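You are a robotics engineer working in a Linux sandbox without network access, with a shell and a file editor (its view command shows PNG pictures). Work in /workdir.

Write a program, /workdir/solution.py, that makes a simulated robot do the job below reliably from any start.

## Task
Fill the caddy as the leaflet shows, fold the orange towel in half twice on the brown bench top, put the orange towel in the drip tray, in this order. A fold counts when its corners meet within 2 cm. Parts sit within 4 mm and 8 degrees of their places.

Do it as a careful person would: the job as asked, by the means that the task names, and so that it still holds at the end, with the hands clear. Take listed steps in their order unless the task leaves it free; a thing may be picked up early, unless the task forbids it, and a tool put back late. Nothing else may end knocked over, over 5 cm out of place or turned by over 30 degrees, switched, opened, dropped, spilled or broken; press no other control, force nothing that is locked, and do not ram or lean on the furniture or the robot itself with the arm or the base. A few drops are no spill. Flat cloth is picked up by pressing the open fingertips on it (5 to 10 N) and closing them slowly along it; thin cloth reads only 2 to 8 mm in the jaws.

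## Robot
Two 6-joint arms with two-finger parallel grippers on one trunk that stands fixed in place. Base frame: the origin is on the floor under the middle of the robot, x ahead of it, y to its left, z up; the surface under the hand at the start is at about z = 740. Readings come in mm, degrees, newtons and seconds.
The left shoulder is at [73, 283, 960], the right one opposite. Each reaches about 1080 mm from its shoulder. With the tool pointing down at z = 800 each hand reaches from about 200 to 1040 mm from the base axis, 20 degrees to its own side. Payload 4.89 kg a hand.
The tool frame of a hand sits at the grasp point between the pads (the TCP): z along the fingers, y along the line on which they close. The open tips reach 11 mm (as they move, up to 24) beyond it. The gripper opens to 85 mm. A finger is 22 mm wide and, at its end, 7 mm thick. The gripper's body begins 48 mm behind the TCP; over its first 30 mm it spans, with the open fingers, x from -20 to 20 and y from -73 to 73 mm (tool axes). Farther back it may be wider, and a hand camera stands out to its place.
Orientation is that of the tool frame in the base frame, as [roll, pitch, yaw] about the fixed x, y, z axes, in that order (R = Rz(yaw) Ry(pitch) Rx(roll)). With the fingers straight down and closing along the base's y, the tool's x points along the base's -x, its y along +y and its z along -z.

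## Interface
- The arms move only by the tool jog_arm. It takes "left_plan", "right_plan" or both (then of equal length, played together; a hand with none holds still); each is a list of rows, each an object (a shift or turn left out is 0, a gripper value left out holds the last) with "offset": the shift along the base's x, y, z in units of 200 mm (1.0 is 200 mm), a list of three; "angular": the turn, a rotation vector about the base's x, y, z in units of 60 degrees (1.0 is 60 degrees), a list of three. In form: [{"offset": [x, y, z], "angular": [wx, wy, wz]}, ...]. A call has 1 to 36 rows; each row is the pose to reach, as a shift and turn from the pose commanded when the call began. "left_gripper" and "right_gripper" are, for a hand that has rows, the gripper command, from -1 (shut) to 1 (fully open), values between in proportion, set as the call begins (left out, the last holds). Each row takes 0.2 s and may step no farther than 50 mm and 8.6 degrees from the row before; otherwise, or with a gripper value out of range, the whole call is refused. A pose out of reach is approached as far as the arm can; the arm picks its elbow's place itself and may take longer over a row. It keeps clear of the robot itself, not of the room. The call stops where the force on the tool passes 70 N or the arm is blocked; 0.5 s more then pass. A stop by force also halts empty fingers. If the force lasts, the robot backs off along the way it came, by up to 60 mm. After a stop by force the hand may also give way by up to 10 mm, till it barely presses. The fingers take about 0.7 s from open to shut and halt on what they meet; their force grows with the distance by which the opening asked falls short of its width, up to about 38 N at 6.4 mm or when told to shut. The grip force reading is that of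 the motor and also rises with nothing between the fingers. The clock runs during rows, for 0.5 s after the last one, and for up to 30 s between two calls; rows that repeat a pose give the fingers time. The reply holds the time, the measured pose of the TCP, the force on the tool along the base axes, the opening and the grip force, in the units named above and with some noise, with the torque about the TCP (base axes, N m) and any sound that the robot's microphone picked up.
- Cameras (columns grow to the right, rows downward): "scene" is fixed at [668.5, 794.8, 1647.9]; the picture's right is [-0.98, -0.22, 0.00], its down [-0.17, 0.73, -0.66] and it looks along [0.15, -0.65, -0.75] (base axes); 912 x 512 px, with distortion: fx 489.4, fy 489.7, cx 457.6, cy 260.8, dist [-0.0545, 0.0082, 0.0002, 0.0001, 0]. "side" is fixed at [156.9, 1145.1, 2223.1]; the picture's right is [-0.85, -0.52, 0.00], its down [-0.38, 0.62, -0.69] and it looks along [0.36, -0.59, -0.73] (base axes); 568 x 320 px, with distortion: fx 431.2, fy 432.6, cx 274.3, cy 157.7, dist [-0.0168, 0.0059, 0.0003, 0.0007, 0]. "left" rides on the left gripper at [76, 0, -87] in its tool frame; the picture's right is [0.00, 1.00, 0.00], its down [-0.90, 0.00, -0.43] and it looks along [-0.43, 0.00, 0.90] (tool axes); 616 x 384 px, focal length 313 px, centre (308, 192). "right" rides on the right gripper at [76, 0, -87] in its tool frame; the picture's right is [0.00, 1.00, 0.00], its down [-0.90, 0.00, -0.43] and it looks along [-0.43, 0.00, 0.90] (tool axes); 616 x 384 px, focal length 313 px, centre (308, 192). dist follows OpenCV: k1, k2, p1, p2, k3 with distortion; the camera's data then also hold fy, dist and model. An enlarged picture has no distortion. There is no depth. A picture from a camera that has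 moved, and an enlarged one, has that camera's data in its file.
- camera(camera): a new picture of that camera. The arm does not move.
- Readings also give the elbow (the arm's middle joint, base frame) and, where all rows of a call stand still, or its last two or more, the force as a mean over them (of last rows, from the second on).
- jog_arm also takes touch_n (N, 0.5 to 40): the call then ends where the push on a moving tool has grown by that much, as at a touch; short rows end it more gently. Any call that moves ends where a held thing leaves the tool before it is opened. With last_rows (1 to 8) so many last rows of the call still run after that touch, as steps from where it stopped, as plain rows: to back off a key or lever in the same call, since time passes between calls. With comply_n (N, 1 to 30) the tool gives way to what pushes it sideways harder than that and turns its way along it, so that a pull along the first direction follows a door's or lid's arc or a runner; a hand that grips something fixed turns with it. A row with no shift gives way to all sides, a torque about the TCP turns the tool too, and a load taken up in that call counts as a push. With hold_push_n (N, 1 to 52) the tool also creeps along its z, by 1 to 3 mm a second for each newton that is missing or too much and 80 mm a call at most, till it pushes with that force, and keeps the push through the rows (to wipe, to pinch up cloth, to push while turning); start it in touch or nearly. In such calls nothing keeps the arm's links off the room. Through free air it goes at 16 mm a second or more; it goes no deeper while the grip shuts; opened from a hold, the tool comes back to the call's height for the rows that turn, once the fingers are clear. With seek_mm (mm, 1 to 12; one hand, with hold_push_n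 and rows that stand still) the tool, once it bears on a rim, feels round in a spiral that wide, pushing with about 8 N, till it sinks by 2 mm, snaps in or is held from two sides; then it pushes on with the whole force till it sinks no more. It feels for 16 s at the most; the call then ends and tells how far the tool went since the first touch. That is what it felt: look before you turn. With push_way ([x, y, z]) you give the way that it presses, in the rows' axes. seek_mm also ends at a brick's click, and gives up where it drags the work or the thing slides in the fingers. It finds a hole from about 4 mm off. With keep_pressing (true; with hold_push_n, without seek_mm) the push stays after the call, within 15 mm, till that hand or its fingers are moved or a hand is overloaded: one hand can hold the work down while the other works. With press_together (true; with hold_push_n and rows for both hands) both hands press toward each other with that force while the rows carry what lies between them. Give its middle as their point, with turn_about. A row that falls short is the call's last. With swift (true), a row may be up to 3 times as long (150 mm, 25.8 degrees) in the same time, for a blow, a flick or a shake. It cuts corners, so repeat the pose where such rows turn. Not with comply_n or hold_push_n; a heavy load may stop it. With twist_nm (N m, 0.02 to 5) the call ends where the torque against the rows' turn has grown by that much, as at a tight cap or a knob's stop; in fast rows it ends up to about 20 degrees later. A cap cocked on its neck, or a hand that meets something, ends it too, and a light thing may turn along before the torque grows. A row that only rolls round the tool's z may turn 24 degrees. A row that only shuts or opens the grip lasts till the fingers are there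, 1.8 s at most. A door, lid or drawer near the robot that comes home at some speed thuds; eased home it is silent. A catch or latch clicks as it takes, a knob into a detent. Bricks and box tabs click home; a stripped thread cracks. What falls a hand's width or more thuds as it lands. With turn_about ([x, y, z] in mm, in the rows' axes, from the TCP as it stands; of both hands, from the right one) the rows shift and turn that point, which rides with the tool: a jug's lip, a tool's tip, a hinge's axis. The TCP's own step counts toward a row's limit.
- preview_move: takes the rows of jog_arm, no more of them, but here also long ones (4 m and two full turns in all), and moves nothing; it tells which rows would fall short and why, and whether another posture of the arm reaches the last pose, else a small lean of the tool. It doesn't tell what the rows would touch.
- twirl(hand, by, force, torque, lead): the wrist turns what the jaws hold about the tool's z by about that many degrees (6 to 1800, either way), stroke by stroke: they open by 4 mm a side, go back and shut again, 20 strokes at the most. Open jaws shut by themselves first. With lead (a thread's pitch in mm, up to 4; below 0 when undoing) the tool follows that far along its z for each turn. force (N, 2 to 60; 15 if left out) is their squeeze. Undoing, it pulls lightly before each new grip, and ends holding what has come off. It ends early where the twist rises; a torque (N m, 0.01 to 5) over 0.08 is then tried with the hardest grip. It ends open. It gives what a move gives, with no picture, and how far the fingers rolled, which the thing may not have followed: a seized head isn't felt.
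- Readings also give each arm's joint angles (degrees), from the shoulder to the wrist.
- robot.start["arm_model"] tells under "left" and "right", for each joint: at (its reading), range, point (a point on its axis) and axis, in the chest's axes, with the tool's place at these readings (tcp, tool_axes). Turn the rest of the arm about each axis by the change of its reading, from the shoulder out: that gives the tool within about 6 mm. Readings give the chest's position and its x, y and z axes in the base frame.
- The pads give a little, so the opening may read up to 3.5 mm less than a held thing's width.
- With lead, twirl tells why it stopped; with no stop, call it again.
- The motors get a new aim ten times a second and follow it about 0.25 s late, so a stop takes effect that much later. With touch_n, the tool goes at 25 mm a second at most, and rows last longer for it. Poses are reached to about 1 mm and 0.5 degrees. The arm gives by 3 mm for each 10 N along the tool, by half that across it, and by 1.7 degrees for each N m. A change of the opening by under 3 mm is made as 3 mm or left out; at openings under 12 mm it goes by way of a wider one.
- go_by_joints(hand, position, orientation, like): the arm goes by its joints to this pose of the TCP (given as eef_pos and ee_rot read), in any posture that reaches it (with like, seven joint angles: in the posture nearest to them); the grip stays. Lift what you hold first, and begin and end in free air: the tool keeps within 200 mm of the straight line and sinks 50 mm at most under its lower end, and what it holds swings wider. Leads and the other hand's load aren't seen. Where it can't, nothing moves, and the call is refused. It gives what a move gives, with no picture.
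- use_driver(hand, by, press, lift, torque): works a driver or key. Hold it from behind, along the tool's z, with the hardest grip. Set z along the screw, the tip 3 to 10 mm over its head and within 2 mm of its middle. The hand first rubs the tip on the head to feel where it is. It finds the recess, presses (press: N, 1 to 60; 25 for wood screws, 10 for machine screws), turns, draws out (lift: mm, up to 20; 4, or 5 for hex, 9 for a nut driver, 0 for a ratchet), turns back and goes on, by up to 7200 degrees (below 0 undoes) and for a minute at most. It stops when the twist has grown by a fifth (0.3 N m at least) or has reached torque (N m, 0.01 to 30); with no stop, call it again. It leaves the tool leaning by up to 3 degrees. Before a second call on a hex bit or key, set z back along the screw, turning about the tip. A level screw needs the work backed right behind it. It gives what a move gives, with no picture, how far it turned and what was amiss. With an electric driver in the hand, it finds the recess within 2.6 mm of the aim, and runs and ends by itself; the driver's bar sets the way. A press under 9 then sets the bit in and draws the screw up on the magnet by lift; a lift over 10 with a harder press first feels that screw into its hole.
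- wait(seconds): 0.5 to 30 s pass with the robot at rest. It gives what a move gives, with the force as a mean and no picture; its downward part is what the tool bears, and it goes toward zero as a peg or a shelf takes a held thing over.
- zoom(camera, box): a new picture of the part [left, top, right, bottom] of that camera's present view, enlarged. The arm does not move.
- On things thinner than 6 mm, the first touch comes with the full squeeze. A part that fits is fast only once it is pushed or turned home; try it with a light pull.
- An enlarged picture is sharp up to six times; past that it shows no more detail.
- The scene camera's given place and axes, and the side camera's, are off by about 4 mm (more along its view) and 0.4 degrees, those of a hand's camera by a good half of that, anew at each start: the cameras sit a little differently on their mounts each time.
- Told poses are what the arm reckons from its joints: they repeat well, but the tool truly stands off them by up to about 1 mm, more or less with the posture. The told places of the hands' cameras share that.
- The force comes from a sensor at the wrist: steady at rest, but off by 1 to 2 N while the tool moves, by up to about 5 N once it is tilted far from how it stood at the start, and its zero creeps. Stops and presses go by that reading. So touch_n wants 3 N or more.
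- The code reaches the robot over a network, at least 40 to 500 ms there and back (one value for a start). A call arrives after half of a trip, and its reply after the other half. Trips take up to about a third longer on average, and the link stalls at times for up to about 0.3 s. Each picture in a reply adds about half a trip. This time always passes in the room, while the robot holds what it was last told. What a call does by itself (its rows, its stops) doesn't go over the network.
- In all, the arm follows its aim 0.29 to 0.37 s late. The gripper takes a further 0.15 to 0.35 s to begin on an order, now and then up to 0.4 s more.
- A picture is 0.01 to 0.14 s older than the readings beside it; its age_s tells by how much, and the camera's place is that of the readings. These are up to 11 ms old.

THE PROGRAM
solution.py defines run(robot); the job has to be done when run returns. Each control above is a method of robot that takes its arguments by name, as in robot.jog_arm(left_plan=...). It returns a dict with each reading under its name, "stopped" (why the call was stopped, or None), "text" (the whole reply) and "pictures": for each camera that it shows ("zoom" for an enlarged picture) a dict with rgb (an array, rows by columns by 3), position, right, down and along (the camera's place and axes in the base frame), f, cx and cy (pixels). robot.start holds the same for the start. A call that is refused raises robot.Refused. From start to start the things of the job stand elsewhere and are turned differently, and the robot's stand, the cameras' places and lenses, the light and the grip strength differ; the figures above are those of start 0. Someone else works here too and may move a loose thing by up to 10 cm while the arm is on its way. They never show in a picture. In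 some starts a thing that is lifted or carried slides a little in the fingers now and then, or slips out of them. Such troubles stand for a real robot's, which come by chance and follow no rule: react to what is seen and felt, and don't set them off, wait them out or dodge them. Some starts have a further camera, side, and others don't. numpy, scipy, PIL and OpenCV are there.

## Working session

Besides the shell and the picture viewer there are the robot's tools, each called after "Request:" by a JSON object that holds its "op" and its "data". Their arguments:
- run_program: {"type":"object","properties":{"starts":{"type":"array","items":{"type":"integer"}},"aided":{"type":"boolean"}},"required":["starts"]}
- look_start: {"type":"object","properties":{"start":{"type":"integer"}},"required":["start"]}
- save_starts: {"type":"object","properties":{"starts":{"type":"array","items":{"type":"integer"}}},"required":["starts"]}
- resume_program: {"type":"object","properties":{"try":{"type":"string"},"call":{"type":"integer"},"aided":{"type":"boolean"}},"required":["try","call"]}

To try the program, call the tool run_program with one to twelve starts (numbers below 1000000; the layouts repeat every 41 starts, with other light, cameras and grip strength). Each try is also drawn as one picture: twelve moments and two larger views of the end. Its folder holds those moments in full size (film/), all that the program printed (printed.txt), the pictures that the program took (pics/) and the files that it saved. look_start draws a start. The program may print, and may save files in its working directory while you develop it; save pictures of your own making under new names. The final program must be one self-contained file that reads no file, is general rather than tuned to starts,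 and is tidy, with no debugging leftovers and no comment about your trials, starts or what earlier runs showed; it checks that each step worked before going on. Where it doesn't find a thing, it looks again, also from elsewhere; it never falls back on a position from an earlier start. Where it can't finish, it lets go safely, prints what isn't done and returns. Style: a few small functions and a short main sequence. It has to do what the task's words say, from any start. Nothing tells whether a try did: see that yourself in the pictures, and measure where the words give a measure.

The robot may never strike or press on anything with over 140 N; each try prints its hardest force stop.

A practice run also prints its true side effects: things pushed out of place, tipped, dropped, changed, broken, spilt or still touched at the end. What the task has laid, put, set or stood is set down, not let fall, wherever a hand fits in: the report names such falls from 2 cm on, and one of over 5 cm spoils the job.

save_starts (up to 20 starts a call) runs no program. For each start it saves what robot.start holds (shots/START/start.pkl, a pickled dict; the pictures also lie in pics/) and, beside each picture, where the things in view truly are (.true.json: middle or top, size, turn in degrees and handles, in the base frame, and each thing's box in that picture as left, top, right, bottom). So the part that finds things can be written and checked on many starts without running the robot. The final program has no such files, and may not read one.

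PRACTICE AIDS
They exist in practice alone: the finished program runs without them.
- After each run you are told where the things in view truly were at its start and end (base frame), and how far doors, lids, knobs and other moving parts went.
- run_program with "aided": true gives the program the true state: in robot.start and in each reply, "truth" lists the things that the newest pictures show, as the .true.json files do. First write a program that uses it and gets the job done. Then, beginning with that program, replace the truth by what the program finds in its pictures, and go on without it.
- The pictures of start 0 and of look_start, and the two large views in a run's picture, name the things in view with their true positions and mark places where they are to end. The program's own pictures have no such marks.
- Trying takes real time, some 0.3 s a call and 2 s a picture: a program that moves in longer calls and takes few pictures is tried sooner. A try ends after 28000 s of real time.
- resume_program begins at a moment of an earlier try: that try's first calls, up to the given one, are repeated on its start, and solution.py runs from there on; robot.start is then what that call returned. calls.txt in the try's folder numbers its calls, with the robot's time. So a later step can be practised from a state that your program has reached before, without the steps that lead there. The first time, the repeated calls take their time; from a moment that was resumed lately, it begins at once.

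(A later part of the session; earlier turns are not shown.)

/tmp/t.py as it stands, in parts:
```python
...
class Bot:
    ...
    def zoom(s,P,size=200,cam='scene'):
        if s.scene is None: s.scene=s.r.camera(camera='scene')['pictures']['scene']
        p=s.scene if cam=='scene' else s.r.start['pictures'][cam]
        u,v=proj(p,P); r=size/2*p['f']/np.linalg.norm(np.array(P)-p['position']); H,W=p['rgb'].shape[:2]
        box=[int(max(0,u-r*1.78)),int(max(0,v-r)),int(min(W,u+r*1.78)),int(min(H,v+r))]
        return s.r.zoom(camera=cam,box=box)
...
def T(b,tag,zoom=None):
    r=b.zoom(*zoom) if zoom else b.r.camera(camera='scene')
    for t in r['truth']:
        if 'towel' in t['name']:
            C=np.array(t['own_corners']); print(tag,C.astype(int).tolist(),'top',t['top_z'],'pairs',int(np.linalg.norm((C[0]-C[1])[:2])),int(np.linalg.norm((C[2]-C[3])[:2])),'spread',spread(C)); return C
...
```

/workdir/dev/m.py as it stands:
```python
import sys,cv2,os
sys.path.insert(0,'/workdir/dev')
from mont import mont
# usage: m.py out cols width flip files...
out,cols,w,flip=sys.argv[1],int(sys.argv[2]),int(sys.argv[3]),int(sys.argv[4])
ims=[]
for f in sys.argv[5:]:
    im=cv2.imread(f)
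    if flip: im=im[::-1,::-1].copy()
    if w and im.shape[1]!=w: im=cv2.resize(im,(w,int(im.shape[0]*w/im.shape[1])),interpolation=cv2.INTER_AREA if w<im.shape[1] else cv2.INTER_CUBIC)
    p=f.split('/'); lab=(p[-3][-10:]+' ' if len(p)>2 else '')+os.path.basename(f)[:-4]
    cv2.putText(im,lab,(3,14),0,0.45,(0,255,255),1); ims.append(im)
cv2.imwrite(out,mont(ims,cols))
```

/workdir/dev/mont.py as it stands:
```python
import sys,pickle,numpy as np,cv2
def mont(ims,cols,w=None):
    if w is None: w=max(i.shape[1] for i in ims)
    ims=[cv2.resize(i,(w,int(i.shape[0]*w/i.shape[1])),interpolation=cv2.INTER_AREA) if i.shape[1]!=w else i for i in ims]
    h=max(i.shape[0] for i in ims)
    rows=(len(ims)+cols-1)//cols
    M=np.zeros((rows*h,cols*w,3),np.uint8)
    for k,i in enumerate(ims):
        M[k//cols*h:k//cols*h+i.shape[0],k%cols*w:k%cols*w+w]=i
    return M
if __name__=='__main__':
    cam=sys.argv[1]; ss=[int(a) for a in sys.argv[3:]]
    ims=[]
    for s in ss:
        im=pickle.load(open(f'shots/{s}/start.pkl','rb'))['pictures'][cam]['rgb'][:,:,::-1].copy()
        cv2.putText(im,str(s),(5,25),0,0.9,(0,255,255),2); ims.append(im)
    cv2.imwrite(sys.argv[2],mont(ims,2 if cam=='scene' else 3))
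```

```bash
mkdir -p /workdir/src && cd /workdir/src && cat > a_core.py <<'EOF'
"""Fill the spares caddy, fold the orange towel twice and lay it in the drip tray.

Lengths are in mm and angles in degrees, in the base frame. A pose is (TCP position, rotation);
the place of a thing is (x, y, yaw).
"""
from collections import namedtuple
from itertools import product

import cv2
import numpy as np
from scipy.optimize import least_squares
from scipy.spatial.transform import Rotation

BENCH = 740.0
LEFT, RIGHT = "left", "right"
UP = np.array([0.0, 0.0, 1.0])


class Trouble(Exception):
    """A step did not work."""


# ---------------------------------------------------------------- geometry

def about(axis, angle):
    return Rotation.from_euler(axis, angle, degrees=True)


def wrap(angle, period=360):
    return (angle + period / 2) % period - period / 2


def placed(place, points):
    """Points given in a thing's own axes, in the base frame."""
    cos, sin = np.cos(np.radians(place[2])), np.sin(np.radians(place[2]))
    return np.asarray(points, float) @ [[cos, sin], [-sin, cos]] + place[:2]


def local(place, points):
    """Points given in the base frame, in a thing's own axes."""
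    return placed((0, 0, -place[2]), np.asarray(points, float) - place[:2])


def tip_reach(opening):
    """How far the fingertips stand beyond the TCP."""
    return np.interp(opening, [0, 12, 25, 40, 55, 70, 85], [23.9, 24.6, 24.2, 22.5, 20, 16.2, 11.1])


def tips_at(point, heading=0, lean=0, roll=0, opening=0):
    """The pose with the fingertips at a point, leaning from straight down toward a heading.

    With roll 0 the fingers close across the heading and the camera is behind them."""
    rotation = about("z", heading) * about("y", -lean) * about("z", roll) * about("y", 180)
    return np.asarray(point, float) - rotation.apply(UP) * tip_reach(opening), rotation


def shifted(pose, shift):
    return pose[0] + shift, pose[1]


def between(start, end, share):
    """A pose part of the way along, with the fingertips on a straight line."""
    tips = [position + rotation.apply(UP) * tip_reach(0) for position, rotation in (start, end)]
    rotation = Rotation.from_rotvec((end[1] * start[1].inv()).as_rotvec() * share) * start[1]
    return tips[0] + (tips[1] - tips[0]) * share - rotation.apply(UP) * tip_reach(0), rotation


def in_reach(hand, pose):
    """Whether the arm gets to a pose with its elbow still a little bent."""
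    fingers = pose[1].apply(UP)
    wrist = pose[0] - 242 * fingers - [60, 420 if hand == LEFT else -420, 960]
    out = wrist * [1, 1, 0] / np.hypot(*wrist[:2])
    link = np.cross(fingers, np.cross(UP, out))
    in_plane = out * np.sqrt(max(wrist[:2] @ wrist[:2] - 134 ** 2, 0)) + UP * wrist[2]
    return np.linalg.norm(in_plane - 100 * link / np.linalg.norm(link)) < 808


# ---------------------------------------------------------------- robot

class Eye:
    """A picture and its camera; the correction shifts and turns the camera in its own axes."""

    def __init__(self, picture, correction=np.zeros(6)):
        axes = np.array([picture["right"], picture["down"], picture["along"]])
        self.rgb = np.ascontiguousarray(picture["rgb"])
        self.origin = picture["position"] + correction[:3] @ axes
        self.axes = Rotation.from_rotvec(correction[3:], degrees=True).as_matrix() @ axes
        self.focal, self.centre = picture["f"], np.array([picture["cx"], picture["cy"]])

    def pixel(self, xy, z):
        xy = np.asarray(xy, float)
        ray = (xy - self.origin[:2]) @ self.axes[:, :2].T + (z - self.origin[2]) * self.axes[:, 2]
        return self.centre + self.focal * ray[..., :2] / np.maximum(ray[..., 2:], 1)

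    def point(self, pixel, z):
        ray = (np.asarray(pixel) - self.centre) / self.focal @ self.axes[:2] + self.axes[2]
        return self.origin[:2] + ray[..., :2] * (z - self.origin[2]) / ray[..., 2:]

    def plan(self, place, half, z, cell=1.0):
        """The level z around a place as seen from straight above, and the xy of each cell."""
        steps = [np.arange(-h, h + cell / 2, cell) for h in half]
        grid = placed(place, np.stack(np.meshgrid(*steps, indexing="ij"), -1))
        return cv2.remap(self.rgb, self.pixel(grid, z).astype("f4"), None, cv2.INTER_LINEAR), grid


class Arms:
    """Moves both hands through poses and takes their pictures."""

    def __init__(self, robot):
        self.robot, self.reading = robot, robot.start
        self.correction = {LEFT: np.zeros(6), RIGHT: np.zeros(6)}

    def pose(self, hand):
        return np.array(self.reading[hand + "_eef_pos"]), about("xyz", self.reading[hand + "_ee_rot"])

    def opening(self, hand):
        return self.reading[hand + "_gripper_width"]

    def play(self, rows, grip=None, **options):
        """Run rows of {hand: pose} in one call; True if it ran to its end."""
        for hand in rows[0]:
            position, rotation = self.pose(hand)
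            options[hand + "_plan"] = [
                {"offset": list((row[hand][0] - position) / 200),
                 "angular": list((row[hand][1] * rotation.inv()).as_rotvec(degrees=True) / 60)} for row in rows]
            if grip is not None:
                options[hand + "_gripper"] = float(np.clip(grip / 42.5 - 1, -1, 1))
        self.reading = self.robot.jog_arm(**options)
        DEBUG(self)
        return not self.reading["stopped"] and "out of reach" not in self.reading["text"]

    def move(self, *stations, step=42, rest=0, **options):
        """Go through stations of {hand: pose}; True if nothing stopped the hands."""
        rows = [{hand: self.pose(hand) for hand in stations[0]}]
        for station in stations:
            start, count = rows[-1], 1
            for hand, (position, rotation) in station.items():
                angle = np.degrees((rotation * start[hand][1].inv()).magnitude())
                count = max(count, np.linalg.norm(position - start[hand][0]) / step, angle / 7.5)
            shares = np.linspace(0, 1, int(np.ceil(count)) + 1)[1:]
            rows += [{hand: between(start[hand], station[hand], share) for hand in station} for share in shares]
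        rows = rows[1:] + rows[-1:] * rest
        return all(self.play(rows[i:i + 36], **options) for i in range(0, len(rows), 36))

    def go(self, hand, *poses, **options):
        return self.move(*[{hand: pose} for pose in poses], **options)

    def stay(self, hands, rows=1, **options):
        return self.play([{hand: self.pose(hand) for hand in hands}] * rows, **options)

    def picture(self, hand, box=None):
        if box:
            return self.robot.zoom(camera=hand, box=box)["pictures"]["zoom"]
        return self.robot.camera(camera=hand)["pictures"][hand]

    def look(self, hand, pose, box=None, grip=None):
        self.go(hand, pose, rest=1, grip=grip)
        return Eye(self.picture(hand, box), self.correction[hand])

EOF
cat > b_things.py <<'EOF'

# ---------------------------------------------------------------- rigid things and how they are found

# A layer is a disc (diameter) or a box (length, width), with its heights, colour and own offset.
Layer = namedtuple("Layer", "shape low high colour offset", defaults=[(0, 0)])
# period: turn after which it looks the same (0: any). hold: (layer gripped, height of the fingertips).
Thing = namedtuple("Thing", "name layers period pocket hold", defaults=[None, None])

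WOOD, SLATE, FOAM, HOLE = (140, 110, 75), (80, 79, 77), (198, 91, 55), (62, 52, 35)
RED, YELLOW, GREEN, BLUE = (195, 63, 51), (214, 168, 40), (61, 113, 74), (57, 101, 170)
BLACK, WHITE, STEEL, BRASS = (45, 44, 43), (245, 238, 212), (145, 138, 126), (138, 108, 50)
BEIGE, INK, FLANGE = (190, 165, 117), (140, 112, 34), (95, 76, 24)
SHADE = np.array([0.7, 0.6, 0.5])
CADDY_TOP, POCKET_FLOOR = BENCH + 16, BENCH + 8


def tabs(low, high):
    return [Layer((5.5, 1.3), low, high, BRASS, (0, side)) for side in (-5, 5)]


# In the order of the leaflet. Each pocket is given in the caddy's axes, x away from the reader of its labels.
PARTS = [
    Thing("blanking cap", [Layer(28.8, 0, 17.5, RED), Layer(25.5, 17.5, 20, RED)],
          0, Layer(32, 12, 12, FOAM, (49, -32.5)), (0, 9.5)),
    Thing("grease tub", [Layer(37, 0, 28, YELLOW), Layer(41, 28, 37, YELLOW),
                         Layer((5, 24), 37, 37, INK, (4.5, 0)), Layer((4.5, 15), 37, 37, INK, (-4.5, 0))],
          360, Layer(41, 12, 12, FOAM, (49, 32.5)), (1, 19)),
    Thing("mains filter", [Layer(25.3, 0, 46, STEEL), Layer(21.3, 46, 46, BLACK), *tabs(46, 54)],
          180, Layer(28, 12, 12, FOAM, (49, 97.5)), (0, 22)),
    Thing("thermostat", [Layer(31.5, 0, 5, FLANGE), Layer(24.4, 5, 21.7, GREEN), *tabs(21.7, 30)],
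          180, Layer(35, 12, 12, FOAM, (-29.5, 32.5)), (1, 9.5)),
    Thing("sealed bearing", [Layer(47, 0, 14, STEEL), Layer(38.5, 14, 14, RED), Layer(27, 14, 14, STEEL),
                             Layer(19, 14, 14, HOLE)],
          0, Layer(50, 12, 12, FOAM, (-29.5, 97.5)), (0, 7)),
    Thing("door catch", [Layer((25, 49.5), 0, 21, BLACK), Layer((14, 24), 21, 28, WHITE),
                         Layer((3.4, 13.5), 28, 28, BLACK)],
          180, Layer((29, 53), 12, 12, FOAM, (49, -97.5)), (0, 10)),
    Thing("motor brush", [Layer((16, 40), 0, 12, BEIGE), Layer((9, 24), 12, 21, BRASS), Layer((5, 21), 21, 28, BLACK)],
          180, Layer((19, 43), 12, 12, FOAM, (-29.5, -97.5)), (1, 13.5)),
    Thing("tape reel", [Layer(54.6, 0, 17, BLUE), Layer(47, 17, 17, WHITE), Layer(24, 17, 17, HOLE)],
          0, Layer(58, 12, 12, FOAM, (-29.5, -32.5)), (0, 8.5)),
]
CADDY = Thing("caddy", [Layer((160, 270), 0, 16, SLATE)] + [part.pocket for part in PARTS], 360)


def outline(layer):
    if np.isscalar(layer.shape):
        angles = np.linspace(0, 2 * np.pi, 40, endpoint=False)
        return np.c_[np.cos(angles), np.sin(angles)] * layer.shape / 2 + layer.offset
    return np.array([[-1, -1], [1, -1], [1, 1], [-1, 1]]) * layer.shape / 2 + layer.offset


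def radius(thing):
    return max(np.linalg.norm(outline(layer), axis=1).max() for layer in thing.layers)


def tones(rgb):
    """Two hues and a brightness, in which light and colour cast only add a constant."""
    log = np.log(np.asarray(rgb, "f4") + 8)
    return np.stack([log[..., 0] - log[..., 1], log[..., 2] - log[..., 1], log.mean(-1) / 2], -1)


def palette(thing, ground):
    return tones([ground] + [c for layer in thing.layers for c in (layer.colour * SHADE, layer.colour)])


def paint(thing, place, project, size):
    """A map of the thing's faces, numbered as in its palette."""
    faces = np.zeros(size, "u1")
    for number, layer in enumerate(thing.layers):
        xy = placed(place, outline(layer))
        foot, top = [np.round(project(xy, z) * 16).astype("i4") for z in (layer.low, layer.high)]
        if layer.high > layer.low:
            cv2.fillConvexPoly(faces, cv2.convexHull(np.r_[foot, top]), 2 * number + 1, shift=4)
        cv2.fillConvexPoly(faces, top, 2 * number + 2, shift=4)
    return faces


def descend(cost, start, steps, rounds=4):
    best, lowest = np.array(start, float), cost(start)
    for scale in 0.5 ** np.arange(rounds):
        moves = [sign * scale * move for move in np.diag(steps) if move.any() for sign in (1, -1)]
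        for _ in range(12):
            value, index = min((cost(best + move), i) for i, move in enumerate(moves))
            if value >= lowest:
                break
            best, lowest = best + moves[index], value
    return best


def fit(eye, thing, place, floor=BENCH, ground=WOOD):
    """Refine a place; also returns how unlike the thing the picture is there (0 alike, 1 bare ground)."""
    scale = eye.focal / np.linalg.norm(eye.origin - [*place[:2], floor])
    rim = np.vstack([eye.pixel(placed(place, outline(layer)), floor + z)
                     for layer in thing.layers for z in (layer.low, layer.high)])
    low = np.maximum(rim.min(0) - 7 * scale, 0).astype(int)
    high = np.minimum(rim.max(0) + 7 * scale, eye.rgb.shape[1::-1]).astype(int)
    if (high - low).min() < 8:
        return place, np.inf
    window = cv2.GaussianBlur(eye.rgb[low[1]:high[1], low[0]:high[0]], (0, 0), 0.7)

    def faces(at):
        return paint(thing, at, lambda xy, z: eye.pixel(xy, floor + z) - low, window.shape[:2])

    near = cv2.distanceTransform((faces(place) == 0).astype("u1"), cv2.DIST_L2, 3) < 5 * scale
    if near.sum() < 50:
        return place, np.inf
    seen = tones(window[near])
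    seen -= seen.mean(0)

    def unevenness(at):
        numbers = faces(at)[near]
        return -sum((np.bincount(numbers, tone) ** 2 / np.maximum(np.bincount(numbers), 1)).sum() for tone in seen.T)

    def unlikeness(at):
        expected = palette(thing, ground)[faces(at)[near]]
        return (seen - expected).var(0).sum() / max(expected.var(0).sum(), 1e-3)

    turn = min(4, 60 / radius(thing)) if thing.period else 0
    place = descend(unevenness, place, [1.5, 1.5, turn])
    if thing.period and np.isscalar(thing.layers[0].shape):
        place = min(([*place[:2], yaw] for yaw in np.arange(0, thing.period, 5)), key=unlikeness)
        place = descend(unevenness, place, [0.4, 0.4, 3], 3)
    return np.array([*place[:2], wrap(place[2], thing.period or 360)]), unlikeness(place)


def search(eye, thing, middle, half, floor=BENCH, ground=WOOD):
    """The best place for a thing within an area, and how unlike it the picture is there."""
    cell = max(1.5, radius(thing) / 40)
    span = int((radius(thing) + 4) / cell)
    level = floor + max(thing.layers, key=lambda layer: np.ptp(outline(layer), axis=0).prod() * layer.high).high
    view, grid = eye.plan((*middle, 0), np.add(half, span * cell), level, cell)
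    view = tones(cv2.GaussianBlur(view, (0, 0), 0.7))
    yaws = [0] if np.isscalar(thing.layers[0].shape) else np.arange(0, thing.period, 6)
    tops = [paint(thing, (0, 0, yaw), lambda xy, z: xy[:, ::-1] / cell + span, (2 * span + 1,) * 2) for yaw in yaws]
    match = np.array([cv2.matchTemplate(view, palette(thing, ground)[top], cv2.TM_CCOEFF_NORMED) for top in tops])
    grid, results = grid[span:-span, span:-span], []
    for _ in range(4):
        turn, row, column = np.unravel_index(match.argmax(), match.shape)
        results.append(fit(eye, thing, (*grid[row, column], yaws[turn]), floor, ground))
        match[:, np.linalg.norm(grid - grid[row, column], axis=-1) < radius(thing)] = -1
        if results[-1][1] < 0.3:
            break
    return min(results, key=lambda result: result[1])

EOF
cat > /workdir/dev/t_search.py <<'EOF'
import sys,pickle,time,glob
exec(open('/workdir/src/a_core.py').read()); exec(open('/workdir/src/b_things.py').read())
for run in sys.argv[1:]:
    D=pickle.load(open(f'/workdir/runs/{run}/data.pkl','rb')); tr={t['name']:t for d in D for t in d['truth']}
    t0=time.time(); p,u=search(Eye(D[0]['pic']),CADDY,(750,370),(150,200)); print('caddy',p.round(1),round(u,2),round(time.time()-t0,2))
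    for P in PARTS:
        t=tr[P.name]; T=np.array([*t['centre'][:2],t['yaw']+90]); out=[]
        for d,mid,half in((D[0],(930,370),(170,250)),(D[4],(930,370),(170,250)),([d for d in D if d['tag']==P.name][0],T[:2]+4,(20,20))):
            t0=time.time(); p,u=search(Eye(d['pic']),P,mid,half); out.append(f"{(p-T).round(1)} {u:.2f} {time.time()-t0:.1f}s")
        print(P.name,*out,sep=' | ')
EOF
cd /workdir; python3 dev/t_search.py 032_start0 032_start3
```

```text
caddy [ 7.095e+02  3.677e+02 -3.000e-01] 0.24 0.51
blanking cap | [  0.6  -3.9 -27. ] 0.26 0.1s | [ -1.3  -2.6 -27. ] 0.29 0.0s | [  0.7  -1.8 -27. ] 0.18 0.0s
grease tub | [ 2.1 -0.5 -4.5] 0.61 0.5s | [  0.2  -1.2 -15.8] 0.25 0.1s | [ 0.1 -1.8 -1.2] 0.16 0.4s
mains filter | [112.8  74.8  63.5] 1.97 0.3s | [ -1.2  -3.5 -33. ] 0.91 0.3s | [ 0.5 -2.  -1. ] 0.44 0.7s
thermostat | [ 0.1 -2.3 15.5] 0.43 0.3s | [ 0.3 -1.6 25. ] 0.31 0.4s | [ 0.1 -2.  -1.8] 0.18 0.2s
sealed bearing | [-0.9 -3.  -3. ] 0.40 0.1s | [-1.4 -2.1 -3. ] 0.35 0.2s | [-0.2 -1.4 -3. ] 0.16 0.0s
door catch | [ 0.2 -4.6 -2.4] 0.32 0.9s | [-1.2 -3.5 -0.3] 0.29 0.7s | [ 0.1 -1.8  0.3] 0.20 0.1s
motor brush | [  92.5  269.5 -100.3] 1.25 0.8s | [-1.2 -3.3 -0.2] 0.60 0.8s | [ 0.7 -2.3 -0.4] 0.34 0.4s
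tape reel | [ 1.2 -3.6 -4. ] 0.39 0.1s | [-0.4 -2.9 -4. ] 0.31 0.1s | [-0.1 -2.3 -4. ] 0.15 0.1s
caddy [712.3 369.9  -0. ] 0.24 0.47
blanking cap | [-112.8  117.5   13. ] 0.99 0.1s | [ 2.4 -2.5 13. ] 0.33 0.1s | [ 2.4 -0.1 13. ] 0.20 0.0s
grease tub | [  5.8   3.  119.8] 0.61 0.5s | [2.2 0.8 2. ] 0.25 0.1s | [2.4 0.5 0. ] 0.17 0.3s
mains filter | [  5.5  -1.5 -35.2] 1.09 0.3s | [  2.3  -1.7 -49. ] 0.79 0.3s | [ 2.4 -0.1 -0.5] 0.69 0.9s
thermostat | [ 5.7  0.6 25. ] 0.43 0.3s | [ 1.7  0.1 38.8] 0.40 0.4s | [2.8 0.3 4.8] 0.25 0.2s
sealed bearing | [ 2.7 -0.5 -1. ] 0.38 0.1s | [ 1.2 -0.1 -1. ] 0.33 0.1s | [ 1.4  0.3 -1. ] 0.17 0.0s
door catch | [-175.6  251.2   96.1] 1.28 0.8s | [ 2.8 -1.9  1.6] 0.31 0.7s | [ 2.9 -0.1 -0. ] 0.19 0.1s
motor brush | [ 6.1  1.5 -1. ] 0.48 0.7s | [1.  0.4 0. ] 0.61 0.6s | [ 2.6  0.9 -0.3] 0.38 0.2s
tape reel | [  4.9   0.2 -44. ] 0.36 0.1s | [  2.5   0.2 -44. ] 0.30 0.0s | [  2.2   0.7 -44. ] 0.16 0.0s
```

```bash
cd /workdir/src && python3 - <<'EOF'
s=open('b_things.py').read()
a=s.index('def palette'); b=s.index('def paint')
s=s[:a]+'''def palette(thing, ground):
    return np.array([ground] + [c for layer in thing.layers for c in (layer.colour * SHADE, layer.colour)], "f4")


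'''+s[b:]
a=s.index('def fit('); b=s.index('def search')
s=s[:a]+'''def fit(eye, thing, place, floor=BENCH, ground=WOOD):
    """Refine a place; also returns how unlike the thing the picture is there (0 alike, 1 bare ground)."""
    scale = eye.focal / np.linalg.norm(eye.origin - [*place[:2], floor])
    gain = max(1.0, 50 / radius(thing) / scale)
    rim = np.vstack([eye.pixel(placed(place, outline(layer)), floor + z)
                     for layer in thing.layers for z in (layer.low, layer.high)])
    low = np.maximum(rim.min(0) - 7 * scale, 0).astype(int)
    high = np.minimum(rim.max(0) + 7 * scale, eye.rgb.shape[1::-1]).astype(int)
    if (high - low).min() < 8:
        return place, np.inf
    window = cv2.GaussianBlur(eye.rgb[low[1]:high[1], low[0]:high[0]], (0, 0), 0.6)
    window = tones(cv2.resize(window, None, fx=gain, fy=gain, interpolation=cv2.INTER_CUBIC))

    def faces(at):
        return paint(thing, at, lambda xy, z: (eye.pixel(xy, floor + z) - low + 0.5) * gain - 0.5, window.shape[:2])

    def around(at, margin):
        return cv2.distanceTransform((faces(at) == 0).astype("u1"), cv2.DIST_L2, 3) < margin * scale * gain

    def unevenness(at):
        numbers = faces(at)[near]
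        return -sum((np.bincount(numbers, tone) ** 2 / np.maximum(np.bincount(numbers), 1)).sum() for tone in seen.T)

    def unlikeness(at):
        expected = tones(cv2.GaussianBlur(palette(thing, ground)[faces(at)], (0, 0), gain)[near])
        return (seen - expected).var(0).sum() / max(expected.var(0).sum(), 1e-3)

    turn = min(4, 60 / radius(thing)) if thing.period else 0
    for margin, steps in (5, [1.5, 1.5, turn]), (3, [0.4, 0.4, turn / 2]):
        near = around(place, margin)
        if near.sum() < 50:
            return place, np.inf
        seen = window[near]
        if margin == 3 and thing.period and np.isscalar(thing.layers[0].shape):
            place = min(([*place[:2], yaw] for yaw in np.arange(0, thing.period, 6)), key=unlikeness)
        place = descend(unevenness, place, steps)
    return np.array([*place[:2], wrap(place[2], thing.period or 360)]), unlikeness(place)


'''+s[b:]
s=s.replace("def descend(cost, start, steps, rounds=4):","def descend(cost, start, steps):").replace("0.5 ** np.arange(rounds)","1, 0.5, 0.25")
s=s.replace("cv2.matchTemplate(view, palette(thing, ground)[top], cv2.TM_CCOEFF_NORMED)","cv2.matchTemplate(view, colours[top], cv2.TM_CCOEFF_NORMED)").replace("    yaws = [0] if","    colours = tones(palette(thing, ground))\n    yaws = [0] if")
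open('b_things.py','w').write(s)
EOF
cd /workdir; python3 dev/t_search.py 032_start0 032_start3
```

```text
caddy [ 7.095e+02  3.677e+02 -3.000e-01] 0.21 0.4
blanking cap | [  0.2  -3.8 -27. ] 0.18 0.2s | [ -1.  -3. -27.] 0.23 0.1s | [  0.7  -1.8 -27. ] 0.20 0.0s
grease tub | [133.6 -98.9  15. ] 0.85 1.2s | [ 0.  -1.6 -3.4] 0.17 0.3s | [ 0.1 -1.8 -2.3] 0.18 0.3s
mains filter | [ -0.6  -5.  -21. ] 1.01 1.7s | [-1.2 -3.7 -2. ] 1.02 1.1s | [ 0.4 -2.1 -0.5] 0.44 0.8s
thermostat | [-0.4 -3.5 14.3] 0.63 0.8s | [-0.3 -2.4  3.3] 0.18 0.2s | [ 0.  -2.   1.3] 0.15 0.1s
sealed bearing | [-0.9 -2.7 -3. ] 0.21 0.1s | [-1.5 -2.1 -3. ] 0.18 0.1s | [-0.2 -1.5 -3. ] 0.12 0.0s
door catch | [-0.1 -4.4  0. ] 0.16 0.9s | [-1.  -3.5 -1.1] 0.14 0.6s | [ 0.1 -1.6 -0.2] 0.15 0.1s
motor brush | [ 92.5 268.8  78.3] 1.46 0.7s | [ 0.6 -3.2 -1.3] 0.26 0.6s | [ 0.7 -2.4  0.3] 0.28 0.1s
tape reel | [ 0.9 -3.6 -4. ] 0.17 0.1s | [-0.4 -2.9 -4. ] 0.13 0.1s | [ 0.  -2.3 -4. ] 0.11 0.1s
caddy [712.3 369.9  -0. ] 0.21 0.38
blanking cap | [-112.8  117.2   13. ] 1.37 0.3s | [ 2.1 -2.7 13. ] 0.64 0.4s | [ 2.4 -0.2 13. ] 0.22 0.0s
grease tub | [ 5.3  0.7 12.7] 1.49 1.6s | [2.2 0.8 0.7] 0.18 0.3s | [2.4 0.5 0. ] 0.19 0.2s
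mains filter | [  5.1  -1.5 -23. ] 1.38 2.0s | [  2.6  -1.5 -46. ] 0.87 1.7s | [ 2.5 -0.2 -2. ] 0.65 1.5s
thermostat | [ 5.5  1.  21. ] 0.22 0.3s | [ 2.7  0.2 18. ] 0.22 0.3s | [ 2.8  0.3 12. ] 0.24 0.2s
sealed bearing | [ 2.4 -0.2 -1. ] 0.21 0.1s | [ 1.2 -0.2 -1. ] 0.19 0.1s | [ 1.5  0.3 -1. ] 0.13 0.1s
door catch | [-175.5  250.4   96.4] 1.49 0.9s | [ 2.8 -2.   1. ] 0.16 0.7s | [ 3.   0.  -0.3] 0.16 0.2s
motor brush | [5.7 1.5 0.7] 0.42 1.0s | [1.4 0.4 0.7] 0.28 0.8s | [2.4 1.  0. ] 0.32 0.4s
tape reel | [  4.9   0.2 -44. ] 0.16 0.1s | [  2.5   0.1 -44. ] 0.12 0.1s | [  2.2   0.7 -44. ] 0.12 0.1s
```

```bash
cd /workdir/src && python3 - <<'EOF'
s=open('b_things.py').read()
s=s.replace("[Layer(25.3, 0, 46, STEEL), Layer(21.3","[Layer(25.3, 46, 46, STEEL), Layer(21.3")
s=s.replace("""        return (seen - expected).var(0).sum() / max(expected.var(0).sum(), 1e-3)
""","""        error = seen - expected - np.median(seen - expected, axis=0)
        return np.minimum((error ** 2).sum(1) / max(expected.var(0).sum(), 1e-3), 3).mean()
""")
open('b_things.py','w').write(s)
EOF
cat > c_caddy.py <<'EOF'

# ---------------------------------------------------------------- filling the caddy

ALIKE = 0.5
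CLOSE_UP = [218, 136, 398, 248]
Grasp = namedtuple("Grasp", "heading lean roll width opening height")


def grasp_pose(grasp, place, floor):
    """The hand's pose when it holds a part that stands at a place."""
    return tips_at([*place[:2], floor + grasp.height], place[2] + grasp.heading, grasp.lean, grasp.roll, grasp.width)


def pocket_place(caddy, part):
    return np.array([*placed(caddy, part.pocket.offset), caddy[2]])


def scan(arms, thing, views):
    """Search for a thing from one view after another; a view is (pose, zoom box, middle, half size)."""
    for pose, box, middle, half in views:
        eye = arms.look(LEFT, pose, box, grip=85)
        place, unlike = search(eye, thing, middle, half)
        LOG("scan", thing.name, place, unlike)
        if unlike < ALIKE:
            return place
    raise Trouble(f"the {thing.name} was not found")


def view_of(middle, height, half, box=None, heading=0):
    """A view of an area of the bench, with the camera's picture clear of the fingers."""
    lean = np.clip((middle[0] - 820) / 12, 0, 25)
    back = np.array([middle[0], middle[1], BENCH]) + about("z", heading).apply([76 - 0.25 * (height + 110), 0, height])
    return tips_at(back - [lean * height / 55, 0, 0], heading, lean), box, middle, half


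def find_caddy(arms, near=None):
    middles = [] if near is None else [near[:2]]
    middles += [(730, 370), (730, 520), (730, 200), (880, 370), (730, 0)]
    return scan(arms, CADDY, [view_of(middle, 300, (110, 130)) for middle in middles])


def pocket_pixels(eye, caddy):
    """The pixel of the middle of each empty pocket that shows whole."""
    level, pixels = (CADDY_TOP + POCKET_FLOOR) / 2, {}
    for part in PARTS:
        view, grid = eye.plan(pocket_place(caddy, part), (34, 34), level, 0.5)
        red = view @ [1, -0.5, -0.5]
        _, blobs = cv2.connectedComponents((red > 0.4 * np.percentile(red, 95)).astype("u1"))
        blob = blobs == blobs[68, 68]
        if 0.65 < blob.sum() / 4 / cv2.contourArea(outline(part.pocket).astype("f4")) < 1.1:
            pixels[part.pocket.offset] = eye.pixel(grid[blob].mean(0), level)
    return pixels


def calibrate(arms, caddy):
    """Work out how the left camera sits on its mount, from several views of the pockets."""
    pictures, level = [], (CADDY_TOP + POCKET_FLOOR) / 2
    for shift, height, heading in ((-25, 0), 140, 0), ((0, 40), 250, -90), ((-10, 0), 280, 0), ((0, -40), 250, 90):
        arms.go(LEFT, tips_at([*caddy[:2] + shift, BENCH + height], heading), rest=1)
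        picture = arms.picture(LEFT)
        pictures.append((picture, pocket_pixels(Eye(picture), caddy)))
    if min(len(pixels) for _, pixels in pictures) < 4:
        return False

    def errors(values):
        misses = [Eye(picture, values[:6]).point(pixel, level) - placed(values[6:], offset)
                  for picture, pixels in pictures for offset, pixel in pixels.items()]
        return np.r_[np.ravel(misses) / 0.3, values[:3] / 2.5, values[3:6] / 0.25]

    result = least_squares(errors, np.r_[np.zeros(6), caddy], loss="soft_l1")
    LOG("calibrate", [len(p) for _, p in pictures], result.x, result.fun.std())
    if result.fun.std() < 2:
        arms.correction[LEFT] = result.x[:6]
    return result.fun.std() < 2


def hand_points(opening):
    """Points on the fingers and the camera, in the tool's axes."""
    profile = [(0, 7, 11), (8, 14, 11), (38, 14, 11), (48, 33, 14), (70, 40, 20)]
    fingers = [(x * breadth, side * (opening / 2 + y * thickness), tip_reach(opening) - height)
               for height, thickness, breadth in profile for x, y, side in product((-1, 0, 1), (0, 1), (-1, 1))]
    return np.array(fingers + list(product((62, 98), (-15, 15), [-80])))


def clearance(points, things):
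    """The least distance of points from things, each given as (thing, place, floor)."""
    gaps = [np.inf]
    for thing, place, floor in things:
        for layer in thing.layers[:3]:
            half, round_part = (0, layer.shape / 2) if np.isscalar(layer.shape) else (np.divide(layer.shape, 2), 0)
            beside = np.maximum(np.abs(local(place, points[:, :2]) - layer.offset) - half, 0)
            gaps.append(np.maximum(np.linalg.norm(beside, axis=1) - round_part, points[:, 2] - floor - layer.high).min())
    return min(gaps)


def choose_grasp(part, place, floor, goal, others):
    """The grasp with most room at both ends, leaning no more than the reach demands."""
    shape, options = part.layers[part.hold[0]].shape, []
    if np.isscalar(shape):
        sides = [(heading - place[2], shape) for heading in range(-105, 106, 15)]
    else:
        sides = [(0, shape[1]), (90, shape[0]), (-90, shape[0]), (180, shape[1])]
    for (heading, width), lean, spare in product(sides, range(0, 40, 5), (16, 9)):
        grasp = Grasp(heading, lean, 0, width, width + spare, part.hold[1] + 8 * np.sin(np.radians(lean)))
        poses = grasp_pose(grasp, place, floor), grasp_pose(grasp, goal, POCKET_FLOOR)
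        if max(abs(wrap(at[2] + heading)) for at in (place, goal)) > 140:
            continue
        if all(in_reach(LEFT, shifted(poses[0], UP * lift)) for lift in (0, 70)):
            room = clearance(np.vstack([p + r.apply(hand_points(grasp.opening)) for p, r in poses]), others)
            cost = lean / 4 + abs(wrap(place[2] + heading)) / 60 + (spare < 16) * 3 + width / 10 - min(room, 12)
            options.append((cost, room, grasp))
    if not options:
        raise Trouble(f"the {part.name} is out of reach")
    LOG("grasp", part.name, min(options))
    return min(options)[2]


def carry_height(part, grasp, place, goal, others):
    """The lowest level at which the part and the hand pass over everything on the way."""
    foot = np.c_[outline(part.layers[0]), np.zeros(len(outline(part.layers[0])))]
    for level in BENCH + np.arange(28, 100, 8):
        stops = [place + (goal - place) * share for share in np.linspace(0, 1, 25)]
        poses = [grasp_pose(grasp, stop, level) for stop in stops]
        points = [p + r.apply(hand_points(grasp.width)) for p, r in poses]
        points += [np.c_[placed(stop, foot[:, :2]), foot[:, 2] + level] for stop in stops]
        if clearance(np.vstack(points), others) > 9:
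            break
    return level


def close_up(arms, part, place, floor, grasp=None, ground=WOOD):
    """Look at a part from just above; its exact place, or None if it is not there."""
    grasp = grasp or choose_grasp(part, place, floor, place, [])
    position, rotation = grasp_pose(grasp, place, floor)
    pose = position + UP * 70, rotation
    arms.go(LEFT, pose, rest=1, grip=max(grasp.opening, 60))
    top = floor + max(layer.high for layer in part.layers)
    camera = pose[0] + rotation.apply([76, 0, -87])
    ray = rotation.inv().apply([*place[:2], (floor + top) / 2] - camera)
    depth = ray @ [-0.43, 0, 0.9]
    middle = np.array([308, 192]) + 313 * np.array([ray[1], ray @ [-0.9, 0, -0.43]]) / depth
    half = np.array([1.6, 1]) * 313 * (radius(part) + (top - floor) / 4 + 12) / depth
    box = np.r_[np.maximum(middle - half, 0), np.minimum(middle + half, [616, 384])]
    eye = Eye(arms.picture(LEFT, [int(v) for v in box]), arms.correction[LEFT])
    found, unlike = search(eye, part, place[:2], (12, 12), floor, ground)
    LOG("close", part.name, found, unlike)
    if not part.period:
        found[2] = place[2]
    return found if unlike < ALIKE else None


def pick(arms, part, grasp, place, floor):
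    pose = grasp_pose(grasp, place, floor)
    above = max(layer.high for layer in part.layers) - grasp.height + 10
    arms.go(LEFT, shifted(pose, UP * above), grip=grasp.opening, rest=2)
    if not arms.go(LEFT, pose, step=8, touch_n=8, rest=1):
        arms.go(LEFT, shifted(pose, UP * 70))
        return False
    arms.stay([LEFT], grip=0)
    LOG("gripped", arms.opening(LEFT), grasp.width, arms.pose(LEFT)[0] - pose[0])
    return abs(arms.opening(LEFT) - grasp.width) < 5


def insert(arms, grasp, goal):
    """Lower the held part into its pocket, feeling for it if the part stops on the rim."""
    seat = grasp_pose(grasp, goal, POCKET_FLOOR)
    for miss in (0, 0), (2.5, 0), (-2.5, 0), (5, 0), (-5, 0), (0, 2.5), (0, -2.5), (0, 0):
        aim = shifted(seat, about("z", goal[2] + grasp.heading).apply([*miss, 0]))
        arms.go(LEFT, shifted(aim, UP * 14), rest=1)
        arms.go(LEFT, shifted(aim, -UP * 3), step=2, touch_n=4)
        LOG("insert", miss, arms.pose(LEFT)[0] - aim[0], arms.reading["left_contact_force"], arms.opening(LEFT))
        if arms.pose(LEFT)[0][2] < seat[0][2] + 3.5:
            break


def transfer(arms, part, place, floor, goal, others, caddy):
    """Move a part from its place into its pocket."""
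    if not part.period:
        place = np.array([*place[:2], goal[2]])
    place = close_up(arms, part, place, floor)
    if place is None:
        return
    place[2] = goal[2] + wrap(place[2] - goal[2], part.period or 360)
    grasp = choose_grasp(part, place, floor, goal, others)
    again = close_up(arms, part, place, floor, grasp)
    if again is None:
        return
    place = np.array([*again[:2], place[2] + wrap(again[2] - place[2], part.period or 360)])
    if pick(arms, part, grasp, place, floor):
        level = carry_height(part, grasp, place, goal, others + [(CADDY, caddy, BENCH)])
        arms.go(LEFT, grasp_pose(grasp, place, level), step=15)
        arms.go(LEFT, grasp_pose(grasp, goal, level), step=25)
        LOG("carried", level, arms.opening(LEFT))
        arms.picture(LEFT)
        insert(arms, grasp, goal)
    arms.stay([LEFT], 3, grip=grasp.width + 9)
    arms.go(LEFT, shifted(arms.pose(LEFT), UP * 70))
    seen = close_up(arms, part, goal, POCKET_FLOOR, grasp, SLATE)
    LOG("seat", None if seen is None else seen - goal)


def fill_caddy(arms):
    caddy = find_caddy(arms)
    calibrate(arms, caddy)
    for number, part in enumerate(PARTS):
        caddy = find_caddy(arms, caddy)
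        pose, box, middle, half = view_of((940, 370), 320, (170, 250), [116, 10, 500, 250])
        eye = arms.look(LEFT, pose, box, grip=85)
        loose = [(other, *search(eye, other, middle, half)) for other in PARTS[number:]]
        LOG("survey", *[f"{place[0]:.0f},{place[1]:.0f}:{unlike:.2f}" for _, place, unlike in loose])
        others = [(other, place, BENCH) for other, place, unlike in loose[1:] if unlike < 0.8]
        others += [(other, pocket_place(caddy, other), POCKET_FLOOR) for other in PARTS[:number]]
        transfer(arms, part, loose[0][1], BENCH, pocket_place(caddy, part), others, caddy)
    find_caddy(arms, caddy)

EOF
cat > z_debug.py <<'EOF'

def _f(v):
    if isinstance(v,(tuple,list,np.ndarray)): return '['+' '.join(_f(x) for x in v)+']'
    if isinstance(v,(float,np.floating)): return f'{v:.2f}' if abs(v)<1 else f'{v:.1f}'
    return str(v)
_LOG=open('log.txt','w')
def LOG(*a): print(*[_f(x) for x in a],file=_LOG,flush=True)
def DEBUG(arms):
    r=arms.reading
    for ln in r['text'].split('\n'):
        if 'as much as was asked' not in ln and not any(ln.startswith(k) for k in('time','left_','right_','chest','left joints','right joints')): LOG('    #',r['time'],ln[:200])
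EOF
cat > m_caddy.py <<'EOF'

def run(robot):
    fill_caddy(Arms(robot))
EOF
cat a_core.py b_things.py c_caddy.py m_caddy.py z_debug.py > ../solution.py; cd ..;  python3 dev/t_search.py 032_start0 032_start3 | grep -E "filter|therm|brush"
```

```text
mains filter | [-0.3 -5.   2. ] 0.69 1.0s | [-1.  -3.9  0. ] 0.35 1.0s | [ 0.5 -2.1  2. ] 0.22 0.2s
thermostat | [ 0.1 -3.1 -6.9] 0.68 1.3s | [-0.3 -2.4  3.3] 0.18 0.3s | [ 0.  -2.   1.3] 0.16 0.2s
motor brush | [ 92.5 268.8  78.3] 1.29 0.9s | [ 0.6 -3.2 -1.3] 0.26 0.7s | [ 0.7 -2.4  0.3] 0.28 0.1s
mains filter | [-89.5 162.6 -10. ] 0.79 0.8s | [ 2.9 -1.7 -4.5] 0.42 0.9s | [ 2.6 -0.1 -2. ] 0.31 0.8s
thermostat | [ 5.5  1.  21. ] 0.21 0.2s | [ 2.7  0.2 18. ] 0.22 0.2s | [ 2.8  0.3 12. ] 0.24 0.1s
motor brush | [5.7 1.5 0.7] 0.42 1.0s | [1.4 0.4 0.7] 0.28 0.8s | [2.4 1.  0. ] 0.31 0.4s
```

Request:
{"op": "run_program", "data": {"starts": [0]}}

```text
start 0: the program crashed; ended at 144 s after 94 calls; force stops 0; side effects: none; picture: runs/034_start0/film.png
truly, at the start (base frame, mm): mains filter middle [948.0, 212.0, 767.0], turned -92.0 degrees; grease tub middle [856.0, 494.0, 759.0], turned -75.0 degrees; blanking cap middle [892.0, 255.0, 750.0], turned -63.0 degrees; door catch middle [957.0, 272.0, 754.0], turned -80.0 degrees; sealed bearing middle [873.0, 339.0, 747.0], turned -87.0 degrees; thermostat middle [926.0, 515.0, 755.0], turned -87.0 degrees; tape reel middle [983.0, 448.0, 748.0], turned -86.0 degrees; motor brush middle [933.0, 344.0, 754.0], turned -79.0 degrees; orange towel middle [805.0, -15.0, 744.0], its own corners [[671.0, -225.0, 743.0], [944.0, -225.0, 743.0], [953.0, 192.0, 743.0], [657.0, 194.0, 744.0]], 99% lying open; brown bench top top [960.0, 0.0, 740.0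], turned -90.0 degrees; drip top [861.0, -369.0, 744.0], turned -89.0 degrees; spares caddy middle [710.0, 370.0, 748.0], turned -90.0 degrees; drip tray middle [861.0, -369.0, 752.0], turned -89.0 degrees
truly, at the end (base frame, mm): mains filter middle [759.0, 468.0, 777.0], turned -90.0 degrees; grease tub middle [759.0, 402.0, 768.0], turned -87.0 degrees; blanking cap middle [759.0, 336.0, 760.0], turned -63.0 degrees; door catch middle [957.0, 272.0, 754.0], turned -80.0 degrees; sealed bearing middle [873.0, 339.0, 747.0], turned -87.0 degrees; thermostat middle [926.0, 515.0, 755.0], turned -87.0 degrees; tape reel middle [983.0, 448.0, 748.0], turned -86.0 degrees; motor brush middle [933.0, 344.0, 754.0], turned -79.0 degrees; orange towel middle [805.0, -15.0, 744.0], its own corners [[671.0, -225.0, 743.0], [944.0, -225.0, 743.0], [953.0, 192.0, 743.0], [657.0, 194.0, 744.0]], 99% lying open; brown bench top top [960.0, 0.0, 740.0], turned -90.0 degrees; drip top [861.0, -369.0, 744.0], turned -89.0 degrees; drip tray middle [861.0, -369.0, 752.0], turned -89.0 degrees
Traceback (most recent call last):
  File "solution.py", line 527, in run
    fill_caddy(Arms(robot))
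    ~~~~~~~~~~^^^^^^^^^^^^^
  File "solution.py", line 515, in fill_caddy
    caddy = find_caddy(arms, caddy)
  File "solution.py", line 348, in find_caddy
    return scan(arms, CADDY, [view_of(middle, 300, (110, 130)) for middle in middles])
  File "solution.py", line 335, in scan
    raise Trouble(f"the {thing.name} was not found")
<run_path>.Trouble: the caddy was not found
```

```bash
cd /workdir; cat runs/034_start0/log.txt; ls runs/034_start0/pics/*.png | wc -l; cd runs/034_start0/pics; python3 /workdir/dev/m.py /workdir/v/a.png 4 400 0 $(ls *.png | grep -v ^000 | sed -n '1p;6,11p;13,17p;19,24p')
```

```text
scan caddy [708.8 368.0 -0.19] 0.19
calibrate [8 8 8 8] [2.0 -1.3 1.6 0.28 -0.07 0.21 710.0 370.2 -0.07] 0.64
scan caddy [710.5 369.5 -0.05] 0.20
survey 893,255:0.28 857,495:0.21 949,211:0.35 927,515:0.21 873,340:0.18 958,272:0.18 935,344:0.30 984,448:0.11
grasp blanking cap [-9.1 inf [0.05 0 0 28.8 44.8 9.5]]
close blanking cap [893.0 255.9 0.00] 0.22
grasp blanking cap [-9.1 24.6 [0.05 0 0 28.8 44.8 9.5]]
close blanking cap [892.7 255.6 0.00] 0.21
gripped 28.8 28.8 [0.20 0.25 0.33]
carried 768.0 28.8
insert [0 0] [-0.02 -0.43 2.3] [-0.50 0.20 1.2] 28.8
close blanking cap [759.9 336.8 0.00] 0.25
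seat [0.48 -0.10 0.00]
scan caddy [710.2 370.0 -0.10] 0.23
survey 857,495:0.21 949,211:0.34 927,515:0.20 873,339:0.18 958,272:0.17 935,344:0.32 984,448:0.11
grasp grease tub [-7.9 inf [-18.4 0 0 41 57 19.0]]
close grease tub [855.7 495.0 9.1] 0.25
grasp grease tub [-7.4 16.6 [-39.1 0 0 41 57 19.0]]
close grease tub [856.2 494.6 11.6] 0.24
gripped 40.8 41 [0.05 0.27 0.37]
carried 768.0 40.8
insert [0 0] [0.05 -0.48 2.5] [0.40 0.50 1.8] 40.8
close grease tub [760.8 401.3 1.5] 0.35
seat [1.5 -1.1 1.6]
scan caddy [731.5 369.4 179.9] 0.74
scan caddy [710.9 369.4 -0.14] 0.34
survey 949,211:0.35 927,515:0.22 873,339:0.19 958,272:0.18 935,343:0.30 984,448:0.11
grasp mains filter [-8.2 inf [0.00 5 0 25.3 41.3 22.7]]
close mains filter [948.2 212.2 -2.0] 0.23
grasp mains filter [-7.5 13.5 [47.0 5 0 25.3 41.3 22.7]]
close mains filter [947.9 211.6 -2.0] 0.29
gripped 24.8 25.3 [0.04 -0.41 0.33]
carried 800.0 24.8
insert [0 0] [0.72 0.40 8.2] [0.10 0.00 2.3] 24.8
insert [2.5 0] [-0.59 -0.13 8.2] [0.60 0.10 1.5] 24.8
insert [-2.5 0] [0.32 0.42 6.6] [0.00 1.8 -0.80] 24.8
insert [5 0] [-0.50 -0.25 8.3] [-0.10 0.60 0.80] 24.8
insert [-5 0] [0.33 0.15 8.2] [-0.40 0.20 1.9] 24.8
insert [0 2.5] [0.44 -0.41 2.2] [-0.20 0.50 1.7] 24.8
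close mains filter [759.7 469.4 1.0] 0.45
seat [-0.38 2.6 1.1]
scan caddy [731.8 369.0 179.7] 0.76
scan caddy [731.3 369.7 179.5] 0.75
scan caddy [631.4 371.1 -3.6] 0.95
scan caddy [632.4 307.0 -0.24] 0.96
scan caddy [792.1 290.4 89.5] 1.0
scan caddy [823.0 100.2 -90.2] 1.1
34
```

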